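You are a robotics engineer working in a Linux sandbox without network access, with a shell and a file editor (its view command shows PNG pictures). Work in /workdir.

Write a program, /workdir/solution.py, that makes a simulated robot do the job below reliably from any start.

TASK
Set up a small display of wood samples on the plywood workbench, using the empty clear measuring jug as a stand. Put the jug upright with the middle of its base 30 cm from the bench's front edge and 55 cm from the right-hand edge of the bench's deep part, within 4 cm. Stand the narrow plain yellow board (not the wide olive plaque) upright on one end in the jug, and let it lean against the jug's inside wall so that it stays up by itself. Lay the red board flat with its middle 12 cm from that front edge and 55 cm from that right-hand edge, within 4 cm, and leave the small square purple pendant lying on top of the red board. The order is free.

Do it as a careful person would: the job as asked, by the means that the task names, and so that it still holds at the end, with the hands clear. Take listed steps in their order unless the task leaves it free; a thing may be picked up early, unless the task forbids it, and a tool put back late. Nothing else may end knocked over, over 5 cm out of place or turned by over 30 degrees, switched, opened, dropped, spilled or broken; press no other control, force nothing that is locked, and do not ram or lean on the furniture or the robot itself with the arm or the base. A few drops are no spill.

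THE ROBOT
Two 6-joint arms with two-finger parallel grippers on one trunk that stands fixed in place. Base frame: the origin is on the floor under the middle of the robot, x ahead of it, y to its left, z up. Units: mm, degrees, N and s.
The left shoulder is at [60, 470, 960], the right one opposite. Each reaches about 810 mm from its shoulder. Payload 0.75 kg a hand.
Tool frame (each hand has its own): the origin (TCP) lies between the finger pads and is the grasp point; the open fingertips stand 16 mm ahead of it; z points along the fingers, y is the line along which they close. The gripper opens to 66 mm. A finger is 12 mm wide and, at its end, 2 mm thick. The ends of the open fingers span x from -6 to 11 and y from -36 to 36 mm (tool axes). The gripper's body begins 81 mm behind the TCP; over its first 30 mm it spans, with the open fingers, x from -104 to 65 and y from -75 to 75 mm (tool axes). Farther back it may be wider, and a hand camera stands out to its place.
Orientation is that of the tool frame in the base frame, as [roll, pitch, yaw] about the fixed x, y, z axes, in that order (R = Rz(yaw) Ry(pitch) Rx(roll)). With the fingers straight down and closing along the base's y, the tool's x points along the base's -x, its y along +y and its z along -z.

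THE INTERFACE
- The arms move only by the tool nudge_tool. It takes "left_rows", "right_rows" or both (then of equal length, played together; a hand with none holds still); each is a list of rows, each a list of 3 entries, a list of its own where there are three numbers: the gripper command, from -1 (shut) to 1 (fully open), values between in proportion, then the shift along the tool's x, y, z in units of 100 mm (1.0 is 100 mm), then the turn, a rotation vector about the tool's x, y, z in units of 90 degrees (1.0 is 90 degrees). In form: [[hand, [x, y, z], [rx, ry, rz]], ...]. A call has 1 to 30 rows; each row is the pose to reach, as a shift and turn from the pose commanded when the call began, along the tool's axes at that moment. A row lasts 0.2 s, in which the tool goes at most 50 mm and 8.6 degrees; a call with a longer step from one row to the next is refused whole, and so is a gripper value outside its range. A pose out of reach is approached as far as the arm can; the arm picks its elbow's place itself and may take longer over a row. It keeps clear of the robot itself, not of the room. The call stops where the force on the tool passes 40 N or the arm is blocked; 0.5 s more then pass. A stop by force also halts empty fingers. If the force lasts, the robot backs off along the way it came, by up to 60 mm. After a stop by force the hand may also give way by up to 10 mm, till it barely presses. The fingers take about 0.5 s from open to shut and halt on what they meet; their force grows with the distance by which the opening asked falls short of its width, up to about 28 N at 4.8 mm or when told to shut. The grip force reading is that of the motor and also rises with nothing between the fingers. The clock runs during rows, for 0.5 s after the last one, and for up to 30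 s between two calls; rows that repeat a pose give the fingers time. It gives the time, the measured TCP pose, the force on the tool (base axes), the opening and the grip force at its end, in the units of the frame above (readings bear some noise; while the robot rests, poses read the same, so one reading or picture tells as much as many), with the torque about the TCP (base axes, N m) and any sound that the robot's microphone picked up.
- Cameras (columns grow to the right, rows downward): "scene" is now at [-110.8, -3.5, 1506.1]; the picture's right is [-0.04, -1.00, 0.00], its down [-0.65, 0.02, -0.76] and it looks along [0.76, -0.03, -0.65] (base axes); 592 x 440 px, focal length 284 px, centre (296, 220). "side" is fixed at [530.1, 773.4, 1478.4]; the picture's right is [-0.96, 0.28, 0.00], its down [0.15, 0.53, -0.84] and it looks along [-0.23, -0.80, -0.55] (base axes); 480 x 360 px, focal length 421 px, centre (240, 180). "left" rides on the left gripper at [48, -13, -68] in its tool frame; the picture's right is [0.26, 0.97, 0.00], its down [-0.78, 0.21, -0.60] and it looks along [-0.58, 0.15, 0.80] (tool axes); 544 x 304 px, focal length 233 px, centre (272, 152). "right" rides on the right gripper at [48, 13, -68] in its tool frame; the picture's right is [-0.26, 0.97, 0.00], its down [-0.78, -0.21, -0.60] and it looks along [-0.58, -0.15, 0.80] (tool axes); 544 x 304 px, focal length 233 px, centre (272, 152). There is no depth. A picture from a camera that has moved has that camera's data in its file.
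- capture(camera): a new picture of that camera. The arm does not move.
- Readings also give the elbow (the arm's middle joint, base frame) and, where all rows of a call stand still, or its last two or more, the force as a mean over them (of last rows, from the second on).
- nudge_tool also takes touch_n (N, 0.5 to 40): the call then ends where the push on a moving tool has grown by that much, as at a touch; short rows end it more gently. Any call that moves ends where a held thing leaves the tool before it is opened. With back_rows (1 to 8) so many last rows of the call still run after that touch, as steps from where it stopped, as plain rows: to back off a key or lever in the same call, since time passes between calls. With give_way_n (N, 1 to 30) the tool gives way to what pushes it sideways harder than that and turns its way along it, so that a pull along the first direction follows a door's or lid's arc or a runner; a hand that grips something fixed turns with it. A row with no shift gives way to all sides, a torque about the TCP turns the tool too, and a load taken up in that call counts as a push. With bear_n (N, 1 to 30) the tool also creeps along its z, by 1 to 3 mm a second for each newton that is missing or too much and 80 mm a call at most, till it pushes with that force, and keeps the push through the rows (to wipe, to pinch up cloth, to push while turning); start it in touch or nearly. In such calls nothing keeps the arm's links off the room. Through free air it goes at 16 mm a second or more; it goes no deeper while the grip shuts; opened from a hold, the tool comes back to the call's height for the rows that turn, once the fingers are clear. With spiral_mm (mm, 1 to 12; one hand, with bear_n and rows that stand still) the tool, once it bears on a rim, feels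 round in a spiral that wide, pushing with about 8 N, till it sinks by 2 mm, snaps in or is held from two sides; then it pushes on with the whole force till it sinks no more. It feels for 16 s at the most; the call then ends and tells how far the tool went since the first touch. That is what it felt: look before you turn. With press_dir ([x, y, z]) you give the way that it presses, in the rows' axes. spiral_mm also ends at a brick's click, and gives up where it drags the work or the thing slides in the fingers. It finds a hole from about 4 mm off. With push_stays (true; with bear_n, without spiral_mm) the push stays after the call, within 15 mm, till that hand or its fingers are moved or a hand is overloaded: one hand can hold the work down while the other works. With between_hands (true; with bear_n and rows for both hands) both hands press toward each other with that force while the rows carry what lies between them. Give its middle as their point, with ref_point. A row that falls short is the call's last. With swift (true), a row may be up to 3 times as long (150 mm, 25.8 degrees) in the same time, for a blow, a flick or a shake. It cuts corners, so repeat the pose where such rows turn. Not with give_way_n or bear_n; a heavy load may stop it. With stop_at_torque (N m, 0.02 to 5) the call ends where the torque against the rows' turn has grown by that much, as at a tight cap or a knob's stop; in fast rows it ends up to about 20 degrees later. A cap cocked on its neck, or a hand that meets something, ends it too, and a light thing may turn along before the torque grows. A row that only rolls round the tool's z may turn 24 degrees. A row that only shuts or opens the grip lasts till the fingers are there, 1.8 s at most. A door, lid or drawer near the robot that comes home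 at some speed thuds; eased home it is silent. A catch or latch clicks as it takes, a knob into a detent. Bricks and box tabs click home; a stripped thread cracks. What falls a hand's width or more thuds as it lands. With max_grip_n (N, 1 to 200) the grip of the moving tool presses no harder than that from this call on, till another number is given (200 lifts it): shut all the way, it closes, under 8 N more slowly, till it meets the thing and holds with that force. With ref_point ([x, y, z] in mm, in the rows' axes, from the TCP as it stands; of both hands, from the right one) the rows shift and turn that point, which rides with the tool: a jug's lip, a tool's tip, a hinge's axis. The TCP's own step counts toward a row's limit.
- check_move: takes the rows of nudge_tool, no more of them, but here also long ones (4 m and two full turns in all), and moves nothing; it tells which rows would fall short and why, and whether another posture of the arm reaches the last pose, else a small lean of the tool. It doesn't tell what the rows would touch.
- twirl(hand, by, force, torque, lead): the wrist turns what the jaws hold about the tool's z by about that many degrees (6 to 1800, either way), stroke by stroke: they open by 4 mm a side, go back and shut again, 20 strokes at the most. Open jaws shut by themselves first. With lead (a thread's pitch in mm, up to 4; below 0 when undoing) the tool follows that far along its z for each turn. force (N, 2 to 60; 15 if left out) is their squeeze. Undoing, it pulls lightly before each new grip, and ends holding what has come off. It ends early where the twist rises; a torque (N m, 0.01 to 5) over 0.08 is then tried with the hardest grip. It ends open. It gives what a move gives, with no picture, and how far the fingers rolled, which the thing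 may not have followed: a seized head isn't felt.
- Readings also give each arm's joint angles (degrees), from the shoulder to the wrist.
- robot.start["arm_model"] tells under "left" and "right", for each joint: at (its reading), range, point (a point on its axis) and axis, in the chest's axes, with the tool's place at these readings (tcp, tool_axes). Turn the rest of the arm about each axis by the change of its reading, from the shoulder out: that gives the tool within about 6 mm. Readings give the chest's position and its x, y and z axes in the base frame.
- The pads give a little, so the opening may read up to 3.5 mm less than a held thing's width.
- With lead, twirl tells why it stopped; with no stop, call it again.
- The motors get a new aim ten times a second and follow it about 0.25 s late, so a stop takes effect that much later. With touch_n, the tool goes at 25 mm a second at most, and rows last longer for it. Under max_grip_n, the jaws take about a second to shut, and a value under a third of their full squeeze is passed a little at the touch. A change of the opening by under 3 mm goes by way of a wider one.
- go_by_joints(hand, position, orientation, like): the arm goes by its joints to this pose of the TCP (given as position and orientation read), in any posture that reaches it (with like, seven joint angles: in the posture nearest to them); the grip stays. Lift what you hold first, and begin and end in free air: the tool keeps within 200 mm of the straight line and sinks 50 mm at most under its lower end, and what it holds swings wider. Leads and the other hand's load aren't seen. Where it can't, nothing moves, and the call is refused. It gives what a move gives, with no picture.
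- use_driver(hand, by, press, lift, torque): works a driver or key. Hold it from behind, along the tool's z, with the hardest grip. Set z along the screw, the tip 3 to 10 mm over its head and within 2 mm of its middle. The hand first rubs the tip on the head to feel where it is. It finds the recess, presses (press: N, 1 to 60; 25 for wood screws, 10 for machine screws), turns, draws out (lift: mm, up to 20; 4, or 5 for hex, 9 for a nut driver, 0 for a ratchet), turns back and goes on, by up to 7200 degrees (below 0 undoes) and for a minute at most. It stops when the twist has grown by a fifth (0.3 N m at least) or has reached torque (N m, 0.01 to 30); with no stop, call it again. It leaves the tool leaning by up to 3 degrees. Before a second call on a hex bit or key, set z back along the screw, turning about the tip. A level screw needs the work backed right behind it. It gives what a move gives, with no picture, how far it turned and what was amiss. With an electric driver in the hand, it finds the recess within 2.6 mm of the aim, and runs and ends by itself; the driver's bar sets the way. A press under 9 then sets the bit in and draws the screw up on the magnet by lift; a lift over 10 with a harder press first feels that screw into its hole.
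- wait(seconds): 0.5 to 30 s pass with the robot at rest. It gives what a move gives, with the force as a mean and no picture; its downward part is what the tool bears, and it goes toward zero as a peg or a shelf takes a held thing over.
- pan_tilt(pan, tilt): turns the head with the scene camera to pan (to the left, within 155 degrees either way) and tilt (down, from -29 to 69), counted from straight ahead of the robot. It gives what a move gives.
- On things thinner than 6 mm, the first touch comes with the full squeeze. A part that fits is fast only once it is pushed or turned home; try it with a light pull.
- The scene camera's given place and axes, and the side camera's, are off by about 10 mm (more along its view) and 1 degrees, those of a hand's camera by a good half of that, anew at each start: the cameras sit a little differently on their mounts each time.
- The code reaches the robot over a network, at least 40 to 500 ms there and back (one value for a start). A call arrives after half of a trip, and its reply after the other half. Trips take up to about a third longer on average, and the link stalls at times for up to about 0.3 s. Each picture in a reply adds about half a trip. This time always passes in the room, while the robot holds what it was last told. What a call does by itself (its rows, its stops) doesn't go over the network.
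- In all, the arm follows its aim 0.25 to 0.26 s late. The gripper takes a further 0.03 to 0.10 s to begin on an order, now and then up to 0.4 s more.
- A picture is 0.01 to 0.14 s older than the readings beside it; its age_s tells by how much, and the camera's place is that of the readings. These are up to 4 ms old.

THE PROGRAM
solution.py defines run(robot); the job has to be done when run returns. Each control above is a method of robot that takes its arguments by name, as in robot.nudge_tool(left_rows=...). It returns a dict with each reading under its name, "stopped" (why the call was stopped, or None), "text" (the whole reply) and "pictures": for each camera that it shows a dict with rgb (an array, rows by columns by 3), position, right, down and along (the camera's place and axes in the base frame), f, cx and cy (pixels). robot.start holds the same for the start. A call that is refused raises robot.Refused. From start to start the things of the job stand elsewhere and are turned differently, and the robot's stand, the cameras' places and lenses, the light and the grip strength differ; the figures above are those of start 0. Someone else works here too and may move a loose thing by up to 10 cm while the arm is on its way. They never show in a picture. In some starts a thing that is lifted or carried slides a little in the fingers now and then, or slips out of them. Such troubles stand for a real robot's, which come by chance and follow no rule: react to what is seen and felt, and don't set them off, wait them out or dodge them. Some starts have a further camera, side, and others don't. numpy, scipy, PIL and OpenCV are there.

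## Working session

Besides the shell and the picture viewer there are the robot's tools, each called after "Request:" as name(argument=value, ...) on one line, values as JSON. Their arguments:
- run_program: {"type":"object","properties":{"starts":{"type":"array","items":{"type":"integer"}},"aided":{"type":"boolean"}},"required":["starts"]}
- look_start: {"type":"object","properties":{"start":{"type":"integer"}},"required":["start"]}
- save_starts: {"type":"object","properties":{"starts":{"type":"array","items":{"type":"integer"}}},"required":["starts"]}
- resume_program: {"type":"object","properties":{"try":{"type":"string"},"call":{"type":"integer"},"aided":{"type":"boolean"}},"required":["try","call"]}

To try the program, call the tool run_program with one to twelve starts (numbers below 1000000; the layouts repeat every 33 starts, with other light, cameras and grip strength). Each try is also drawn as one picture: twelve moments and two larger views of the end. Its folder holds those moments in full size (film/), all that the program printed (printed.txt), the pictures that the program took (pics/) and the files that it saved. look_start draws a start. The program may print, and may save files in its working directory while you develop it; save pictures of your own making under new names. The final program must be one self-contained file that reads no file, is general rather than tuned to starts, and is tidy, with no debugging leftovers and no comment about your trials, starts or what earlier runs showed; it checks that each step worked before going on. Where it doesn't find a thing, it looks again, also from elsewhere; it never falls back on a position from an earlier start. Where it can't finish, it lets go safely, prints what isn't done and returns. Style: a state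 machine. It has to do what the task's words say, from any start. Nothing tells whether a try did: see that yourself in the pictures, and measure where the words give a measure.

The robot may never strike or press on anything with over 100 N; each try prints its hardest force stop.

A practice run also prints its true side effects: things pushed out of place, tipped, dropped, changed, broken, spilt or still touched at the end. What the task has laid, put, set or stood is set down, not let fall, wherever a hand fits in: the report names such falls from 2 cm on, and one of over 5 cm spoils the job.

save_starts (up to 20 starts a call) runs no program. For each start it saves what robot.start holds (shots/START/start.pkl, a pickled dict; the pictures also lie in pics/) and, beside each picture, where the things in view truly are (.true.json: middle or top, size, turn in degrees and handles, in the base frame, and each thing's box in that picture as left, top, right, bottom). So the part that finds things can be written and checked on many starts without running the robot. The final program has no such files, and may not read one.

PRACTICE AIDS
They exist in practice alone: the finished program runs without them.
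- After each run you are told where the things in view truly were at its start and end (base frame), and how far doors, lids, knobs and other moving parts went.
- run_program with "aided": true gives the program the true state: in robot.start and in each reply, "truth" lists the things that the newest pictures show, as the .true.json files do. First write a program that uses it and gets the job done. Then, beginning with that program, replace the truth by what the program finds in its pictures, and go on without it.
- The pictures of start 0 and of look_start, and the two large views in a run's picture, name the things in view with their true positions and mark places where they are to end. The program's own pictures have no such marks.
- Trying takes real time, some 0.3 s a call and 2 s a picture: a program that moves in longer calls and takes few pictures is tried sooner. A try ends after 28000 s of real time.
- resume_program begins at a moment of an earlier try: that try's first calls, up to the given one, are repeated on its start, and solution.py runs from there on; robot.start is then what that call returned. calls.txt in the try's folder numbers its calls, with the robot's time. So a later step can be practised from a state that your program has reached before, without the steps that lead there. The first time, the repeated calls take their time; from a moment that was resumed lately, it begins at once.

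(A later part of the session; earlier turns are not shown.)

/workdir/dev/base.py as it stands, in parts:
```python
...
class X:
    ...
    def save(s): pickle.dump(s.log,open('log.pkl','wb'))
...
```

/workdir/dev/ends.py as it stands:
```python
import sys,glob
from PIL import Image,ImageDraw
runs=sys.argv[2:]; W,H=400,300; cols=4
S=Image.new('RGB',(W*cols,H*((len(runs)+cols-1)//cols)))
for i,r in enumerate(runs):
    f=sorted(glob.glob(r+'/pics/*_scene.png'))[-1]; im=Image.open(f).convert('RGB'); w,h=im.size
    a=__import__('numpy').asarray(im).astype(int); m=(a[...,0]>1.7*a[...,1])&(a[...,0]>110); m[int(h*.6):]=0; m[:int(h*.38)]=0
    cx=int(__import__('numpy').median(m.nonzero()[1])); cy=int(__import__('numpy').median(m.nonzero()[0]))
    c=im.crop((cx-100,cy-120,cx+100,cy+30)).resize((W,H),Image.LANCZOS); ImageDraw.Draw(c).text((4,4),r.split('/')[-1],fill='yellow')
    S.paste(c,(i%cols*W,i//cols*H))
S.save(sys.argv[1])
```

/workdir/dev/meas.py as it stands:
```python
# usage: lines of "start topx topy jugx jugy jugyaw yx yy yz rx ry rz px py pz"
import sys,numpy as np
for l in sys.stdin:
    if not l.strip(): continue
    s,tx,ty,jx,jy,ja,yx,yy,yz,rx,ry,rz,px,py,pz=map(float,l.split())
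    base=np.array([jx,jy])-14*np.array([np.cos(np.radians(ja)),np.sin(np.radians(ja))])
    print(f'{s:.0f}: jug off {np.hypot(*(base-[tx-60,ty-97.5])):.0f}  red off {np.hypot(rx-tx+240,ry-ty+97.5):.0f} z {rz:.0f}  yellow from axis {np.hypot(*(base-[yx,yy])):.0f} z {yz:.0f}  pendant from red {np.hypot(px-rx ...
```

Request:
run_program(starts=[27,28,29,30,31,32])

```text
start 27: the program ran to its end; ended at 761 s after 362 calls; force stops 0; side effects: none; picture: runs/028_start27/film.png
truly, at the start (base frame, mm): measuring jug middle [480.0, 206.0, 962.0], turned -90.0 degrees; workbench top [590.0, 213.0, 900.0], turned -90.0 degrees; yellow hardwood offcut middle [349.0, -120.0, 909.0], turned -177.0 degrees; red hardwood offcut middle [540.0, -297.0, 908.0], turned 164.0 degrees; purple pendant blank middle [309.0, 335.0, 904.0], turned -133.0 degrees; blue six-sided coaster middle [565.0, 580.0, 905.0], turned -75.0 degrees
truly, at the end (base frame, mm): measuring jug middle [532.0, 102.0, 962.0], turned -78.0 degrees; workbench top [590.0, 213.0, 900.0], turned -90.0 degrees; yellow hardwood offcut middle [519.0, 107.0, 979.0], turned 82.0 degrees; red hardwood offcut middle [348.0, 110.0, 908.0], turned -98.0 degrees; purple pendant blank middle [349.0, 111.0, 920.0], turned -150.0 degrees; blue six-sided coaster middle [565.0, 580.0, 905.0], turned -75.0 degrees
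truly, parts that move: blue scale tare button slides from 0 (shut) to 2 (open) mm: -0 at the start, -0 to -0 on the way, -0 at the end; pink scale power button slides from 0 (shut) to 2 (open) mm: -0 at the start, -0 to -0 on the way, -0 at the end
approach: the jug is no longer where it was
The display is set up.

start 28: the program ran to its end; ended at 813 s after 362 calls; force stops 0; side effects: none; picture: runs/028_start28/film.png
truly, at the start (base frame, mm): measuring jug middle [480.0, 56.0, 962.0], turned -90.0 degrees; workbench top [590.0, 63.0, 900.0], turned -90.0 degrees; yellow hardwood offcut middle [421.0, -231.0, 909.0], turned -110.0 degrees; red hardwood offcut middle [378.0, -436.0, 908.0], turned -92.0 degrees; purple pendant blank middle [305.0, 246.0, 904.0], turned 77.0 degrees; blue six-sided coaster middle [565.0, 430.0, 905.0], turned -75.0 degrees; round amber coaster middle [555.0, 635.0, 905.0], turned -20.0 degrees
truly, at the end (base frame, mm): measuring jug middle [530.0, -52.0, 962.0], turned -90.0 degrees; workbench top [590.0, 63.0, 900.0], turned -90.0 degrees; yellow hardwood offcut middle [517.0, -46.0, 979.0], turned 66.0 degrees; red hardwood offcut middle [348.0, -37.0, 908.0], turned -88.0 degrees; purple pendant blank middle [351.0, -36.0, 920.0], turned 60.0 degrees; blue six-sided coaster middle [565.0, 430.0, 905.0], turned -75.0 degrees; round amber coaster middle [555.0, 635.0, 905.0], turned -20.0 degrees
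truly, parts that move: blue scale tare button slides from 0 (shut) to 2 (open) mm: -0 at the start, -0 to -0 on the way, -0 at the end; pink scale power button slides from 0 (shut) to 2 (open) mm: -0 at the start, -0 to -0 on the way, -0 at the end
approach: the yellow board is no longer where it was
The display is set up.

start 29: the program ran to its end; ended at 678 s after 312 calls; force stops 0; side effects: none; picture: runs/028_start29/film.png
truly, at the start (base frame, mm): measuring jug middle [480.0, 56.0, 962.0], turned -90.0 degrees; workbench top [590.0, 63.0, 900.0], turned -90.0 degrees; yellow hardwood offcut middle [505.0, -260.0, 909.0], turned 124.0 degrees; red hardwood offcut middle [376.0, -442.0, 908.0], turned -89.0 degrees; purple pendant blank middle [275.0, 99.0, 904.0], turned 9.0 degrees; blue six-sided coaster middle [565.0, 430.0, 905.0], turned -75.0 degrees; round amber coaster middle [555.0, 635.0, 905.0], turned -20.0 degrees
truly, at the end (base frame, mm): measuring jug middle [525.0, -52.0, 962.0], turned -100.0 degrees; workbench top [590.0, 63.0, 900.0], turned -90.0 degrees; yellow hardwood offcut middle [514.0, -41.0, 980.0], turned 33.0 degrees; red hardwood offcut middle [345.0, -38.0, 908.0], turned -88.0 degrees; purple pendant blank middle [348.0, -38.0, 920.0], turned -1.0 degrees; blue six-sided coaster middle [565.0, 430.0, 905.0], turned -75.0 degrees; round amber coaster middle [555.0, 635.0, 905.0], turned -20.0 degrees
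truly, parts that move: blue scale tare button slides from 0 (shut) to 2 (open) mm: -0 at the start, -0 to -0 on the way, -0 at the end; pink scale power button slides from 0 (shut) to 2 (open) mm: -0 at the start, -0 to -0 on the way, -0 at the end
approach: the jug is no longer where it was
The display is set up.

start 30: the program ran to its end; ended at 643 s after 304 calls; force stops 0; side effects: none; picture: runs/028_start30/film.png
truly, at the start (base frame, mm): measuring jug middle [480.0, 56.0, 962.0], turned -90.0 degrees; workbench top [590.0, 62.0, 900.0], turned -90.0 degrees; yellow hardwood offcut middle [517.0, -227.0, 909.0], turned -33.0 degrees; red hardwood offcut middle [331.0, -265.0, 908.0], turned -125.0 degrees; purple pendant blank middle [362.0, 215.0, 904.0], turned -10.0 degrees; blue six-sided coaster middle [565.0, 430.0, 905.0], turned -75.0 degrees; round amber coaster middle [555.0, 635.0, 905.0], turned -20.0 degrees
truly, at the end (base frame, mm): measuring jug middle [528.0, -53.0, 962.0], turned -89.0 degrees; workbench top [590.0, 62.0, 900.0], turned -90.0 degrees; yellow hardwood offcut middle [529.0, -51.0, 979.0], turned 123.0 degrees; red hardwood offcut middle [345.0, -38.0, 908.0], turned -88.0 degrees; purple pendant blank middle [345.0, -36.0, 920.0], turned -15.0 degrees; blue six-sided coaster middle [565.0, 430.0, 905.0], turned -75.0 degrees; round amber coaster middle [555.0, 635.0, 905.0], turned -20.0 degrees
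truly, parts that move: blue scale tare button slides from 0 (shut) to 2 (open) mm: -0 at the start, -0 to -0 on the way, -0 at the end; pink scale power button slides from 0 (shut) to 2 (open) mm: -0 at the start, -0 to -0 on the way, -0 at the end
The display is set up.

start 31: the program ran to its end; ended at 604 s after 284 calls; force stops 0; side effects: none; picture: runs/028_start31/film.png
truly, at the start (base frame, mm): measuring jug middle [530.0, 106.0, 962.0], turned -90.0 degrees; workbench top [640.0, 113.0, 900.0], turned -90.0 degrees; yellow hardwood offcut middle [389.0, -92.0, 909.0], turned 58.0 degrees; red hardwood offcut middle [451.0, -257.0, 908.0], turned 152.0 degrees; purple pendant blank middle [458.0, 226.0, 904.0], turned 114.0 degrees; blue six-sided coaster middle [615.0, 480.0, 905.0], turned -75.0 degrees; round amber coaster middle [605.0, 685.0, 905.0], turned -20.0 degrees
truly, at the end (base frame, mm): measuring jug middle [589.0, -3.0, 962.0], turned -63.0 degrees; workbench top [640.0, 113.0, 900.0], turned -90.0 degrees; yellow hardwood offcut middle [570.0, 1.0, 979.0], turned 87.0 degrees; red hardwood offcut middle [399.0, 10.0, 908.0], turned 82.0 degrees; purple pendant blank middle [395.0, 11.0, 920.0], turned 90.0 degrees; blue six-sided coaster middle [615.0, 480.0, 905.0], turned -75.0 degrees; round amber coaster middle [605.0, 685.0, 905.0], turned -20.0 degrees
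truly, parts that move: blue scale tare button slides from 0 (shut) to 2 (open) mm: -0 at the start, -0 to -0 on the way, -0 at the end; pink scale power button slides from 0 (shut) to 2 (open) mm: -0 at the start, -0 to -0 on the way, -0 at the end
The display is set up.

start 32: the program ran to its end; ended at 794 s after 352 calls; force stops 0; side effects: none; picture: runs/028_start32/film.png
truly, at the start (base frame, mm): measuring jug middle [530.0, 106.0, 962.0], turned -90.0 degrees; workbench top [640.0, 113.0, 900.0], turned -90.0 degrees; yellow hardwood offcut middle [509.0, -193.0, 909.0], turned -90.0 degrees; red hardwood offcut middle [460.0, -366.0, 908.0], turned 162.0 degrees; purple pendant blank middle [338.0, 204.0, 904.0], turned -72.0 degrees; blue six-sided coaster middle [615.0, 480.0, 905.0], turned -75.0 degrees; round amber coaster middle [605.0, 685.0, 905.0], turned -20.0 degrees
truly, at the end (base frame, mm): measuring jug middle [582.0, 3.0, 962.0], turned -64.0 degrees; workbench top [640.0, 113.0, 900.0], turned -90.0 degrees; yellow hardwood offcut middle [571.0, 1.0, 979.0], turned 121.0 degrees; red hardwood offcut middle [396.0, 14.0, 908.0], turned -108.0 degrees; purple pendant blank middle [396.0, 14.0, 920.0], turned -76.0 degrees; blue six-sided coaster middle [615.0, 480.0, 905.0], turned -75.0 degrees; round amber coaster middle [605.0, 685.0, 905.0], turned -20.0 degrees
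truly, parts that move: blue scale tare button slides from 0 (shut) to 2 (open) mm: -0 at the start, -0 to -0 on the way, -0 at the end; pink scale power button slides from 0 (shut) to 2 (open) mm: -0 at the start, -0 to -0 on the way, -0 at the end
approach: the yellow board is no longer where it was
The display is set up.
```

```bash
cd /workdir; python dev/meas.py <<'EOF'
20 640 113 596 -14 -57 587 -18 979 401 9 908 397 11 920
21 590 163 535 56 -55 527 56 979 352 64 908 350 66 920
22 640 113 585 -15 -80 569 -9 979 397 13 908 398 14 920
23 640 112 582 -4 -67 577 -5 979 393 14 908 397 14 920
24 640 113 579 0 -66 574 0 979 396 15 908 397 13 920
25 640 163 583 53 -65 567 54 979 401 64 908 401 64 920
26 640 113 590 10 -47 580 4 980 403 10 908 400 10 920
27 590 213 532 102 -78 519 107 979 348 110 908 349 111 920
28 590 63 530 -52 -90 517 -46 979 348 -37 908 351 -36 920
29 590 63 525 -52 -100 514 -41 980 345 -38 908 348 -38 920
30 590 62 528 -53 -89 529 -51 979 345 -38 908 345 -36 920
31 640 113 589 -3 -63 570 1 979 399 10 908 395 11 920
32 640 113 582 3 -64 571 1 979 396 14 908 396 14 920
EOF
python dev/ends.py v/ends028.png runs/027_start* runs/028_start*; md5sum solution.py runs/028_start32/solution.py runs/026_start69/solution.py
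```

```text
20: jug off 20  red off 7 z 908  yellow from axis 16 z 979  pendant from red 4 z 920
21: jug off 4  red off 2 z 908  yellow from axis 11 z 979  pendant from red 3 z 920
22: jug off 17  red off 4 z 908  yellow from axis 16 z 979  pendant from red 1 z 920
23: jug off 7  red off 7 z 908  yellow from axis 14 z 979  pendant from red 4 z 920
24: jug off 7  red off 4 z 908  yellow from axis 13 z 979  pendant from red 2 z 920
25: jug off 3  red off 2 z 908  yellow from axis 15 z 979  pendant from red 0 z 920
26: jug off 5  red off 6 z 908  yellow from axis 16 z 980  pendant from red 3 z 920
27: jug off 1  red off 6 z 908  yellow from axis 13 z 979  pendant from red 1 z 920
28: jug off 4  red off 3 z 908  yellow from axis 15 z 979  pendant from red 3 z 920
29: jug off 5  red off 6 z 908  yellow from axis 14 z 980  pendant from red 3 z 920
30: jug off 4  red off 6 z 908  yellow from axis 12 z 979  pendant from red 2 z 920
31: jug off 7  red off 6 z 908  yellow from axis 15 z 979  pendant from red 4 z 920
32: jug off 4  red off 4 z 908  yellow from axis 15 z 979  pendant from red 0 z 920
d1bd5ddf29b7b01dd471eb5f36f92054  solution.py
d1bd5ddf29b7b01dd471eb5f36f92054  runs/028_start32/solution.py
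d1bd5ddf29b7b01dd471eb5f36f92054  runs/026_start69/solution.py
```

View /workdir/v/ends028.png

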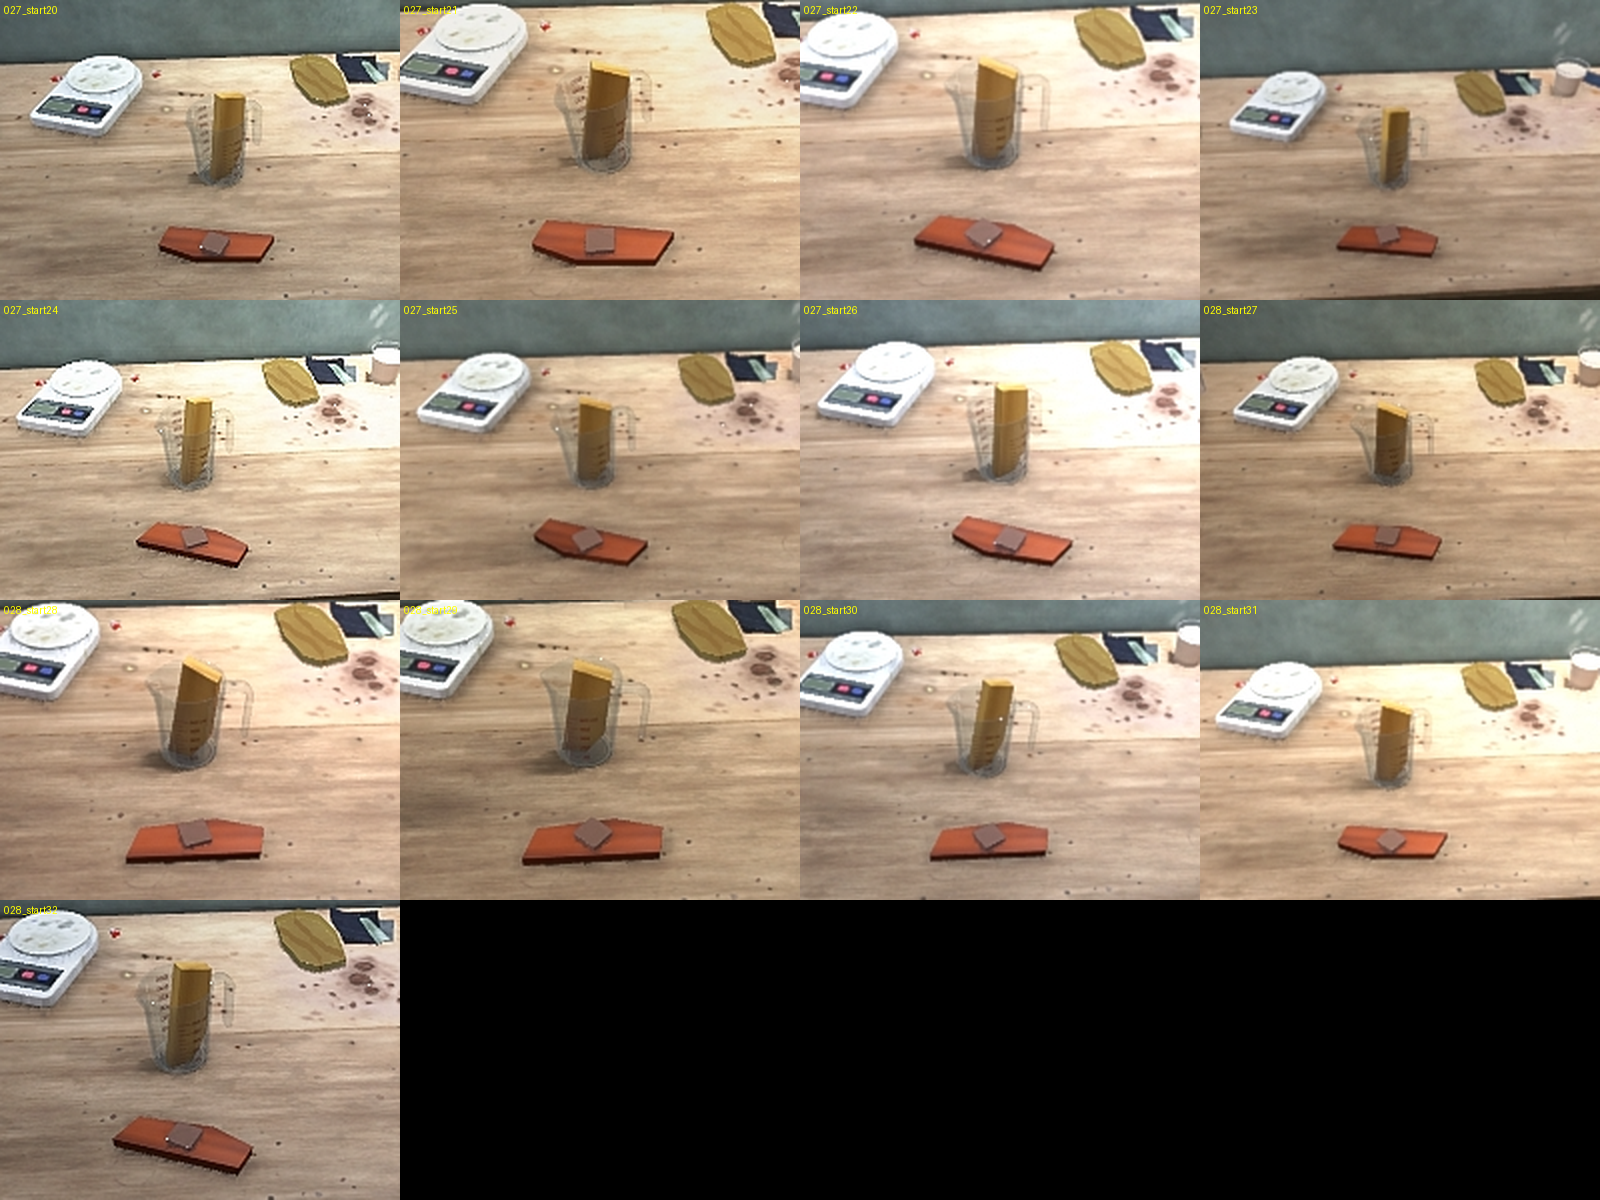

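View /workdir/runs/027_start20/film.png

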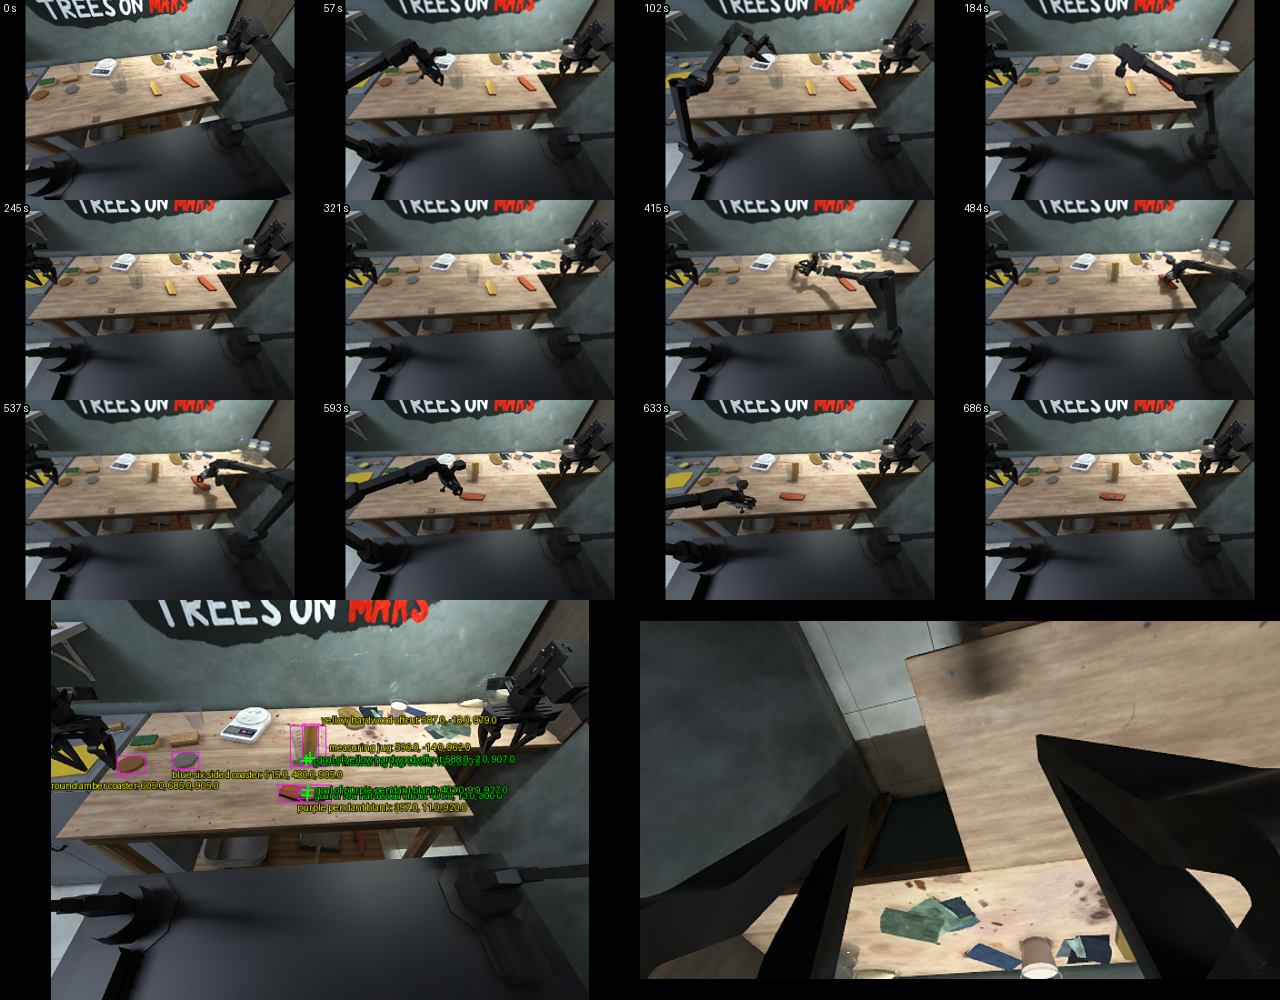

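```bash
cd /workdir; tail -n 32 runs/027_start20/calls.txt | tr '\n' ';'; grep -n go_by runs/027_start20/calls.txt | tr '\n' ';'; python - <<'EOF'
import glob
from PIL import Image,ImageDraw
fs=[f for f in sorted(glob.glob('runs/027_start20/pics/*.png')) if int(f.split('/')[-1][:3])>195]
fs=[f for f in fs if 'scene' not in f or int(f.split('/')[-1][:3])>290]
W,H=320,200; S=Image.new('RGB',(W*5,H*((len(fs)+4)//5)))
for i,f in enumerate(fs):
    c=Image.open(f).convert('RGB')
    if 'scene' in f: c=c.crop((120,130,440,330))
    c=c.resize((W,H)); ImageDraw.Draw(c).text((4,4),f.split('/')[-1],fill='yellow'); S.paste(c,(i%5*W,i//5*H))
S.save('v/h20.png')
EOF
```

```text
287 617.0 s capture;288 618.2 s nudge_tool;289 620.2 s nudge_tool;290 621.4 s wait;291 621.7 s capture;292 622.7 s nudge_tool;293 623.6 s nudge_tool;294 626.0 s nudge_tool;295 626.9 s nudge_tool;296 627.9 s nudge_tool;297 629.5 s nudge_tool;298 631.4 s nudge_tool;299 632.6 s wait;300 632.8 s capture;301 633.4 s capture;302 640.8 s nudge_tool;303 641.7 s go_by_joints;304 643.5 s wait;305 644.8 s nudge_tool;306 647.1 s nudge_tool;307 648.2 s nudge_tool;308 655.0 s nudge_tool;309 656.3 s nudge_tool;310 657.2 s go_by_joints;311 657.5 s capture;312 671.5 s nudge_tool;313 672.7 s wait;314 672.9 s capture;315 673.2 s capture;316 684.7 s nudge_tool;317 685.7 s go_by_joints;318 685.9 s capture;1:1 1.1 s go_by_joints;2:2 2.0 s go_by_joints;126:126 321.5 s go_by_joints;133:133 337.1 s go_by_joints;187:187 435.8 s go_by_joints;194:194 452.7 s go_by_joints;220:220 490.3 s go_by_joints;225:225 501.4 s go_by_joints;272:272 585.3 s go_by_joints;279:279 601.5 s go_by_joints;303:303 641.7 s go_by_joints;310:310 657.2 s go_by_joints;317:317 685.7 s go_by_joints;
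```

View /workdir/v/h20.png

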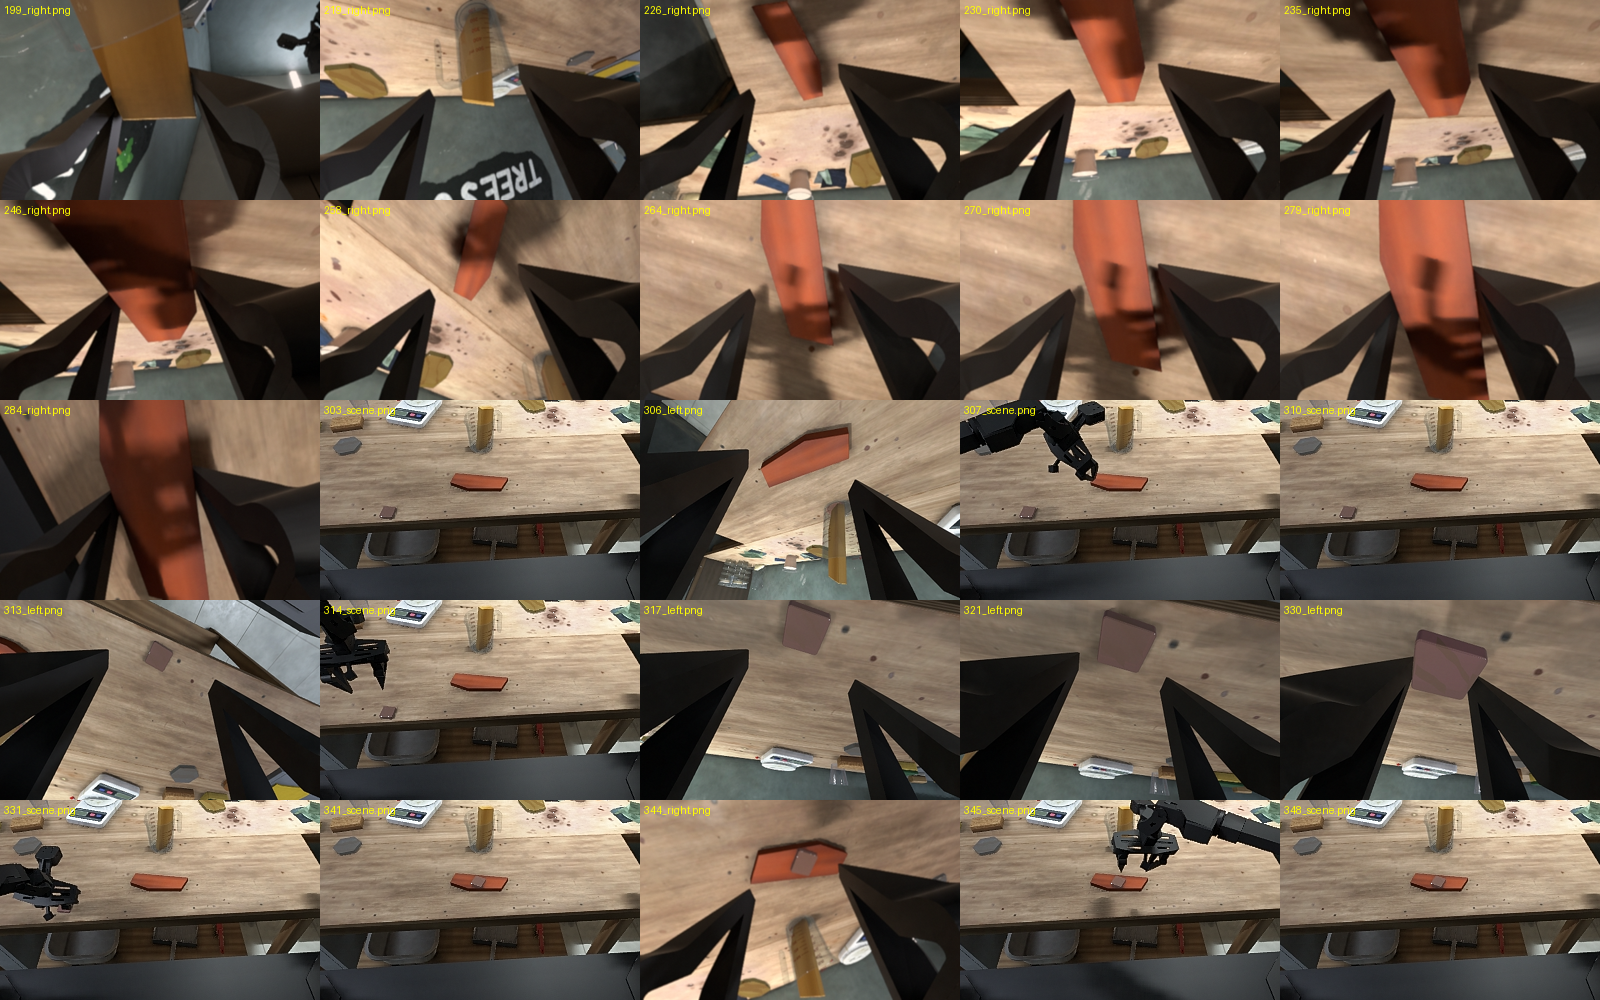

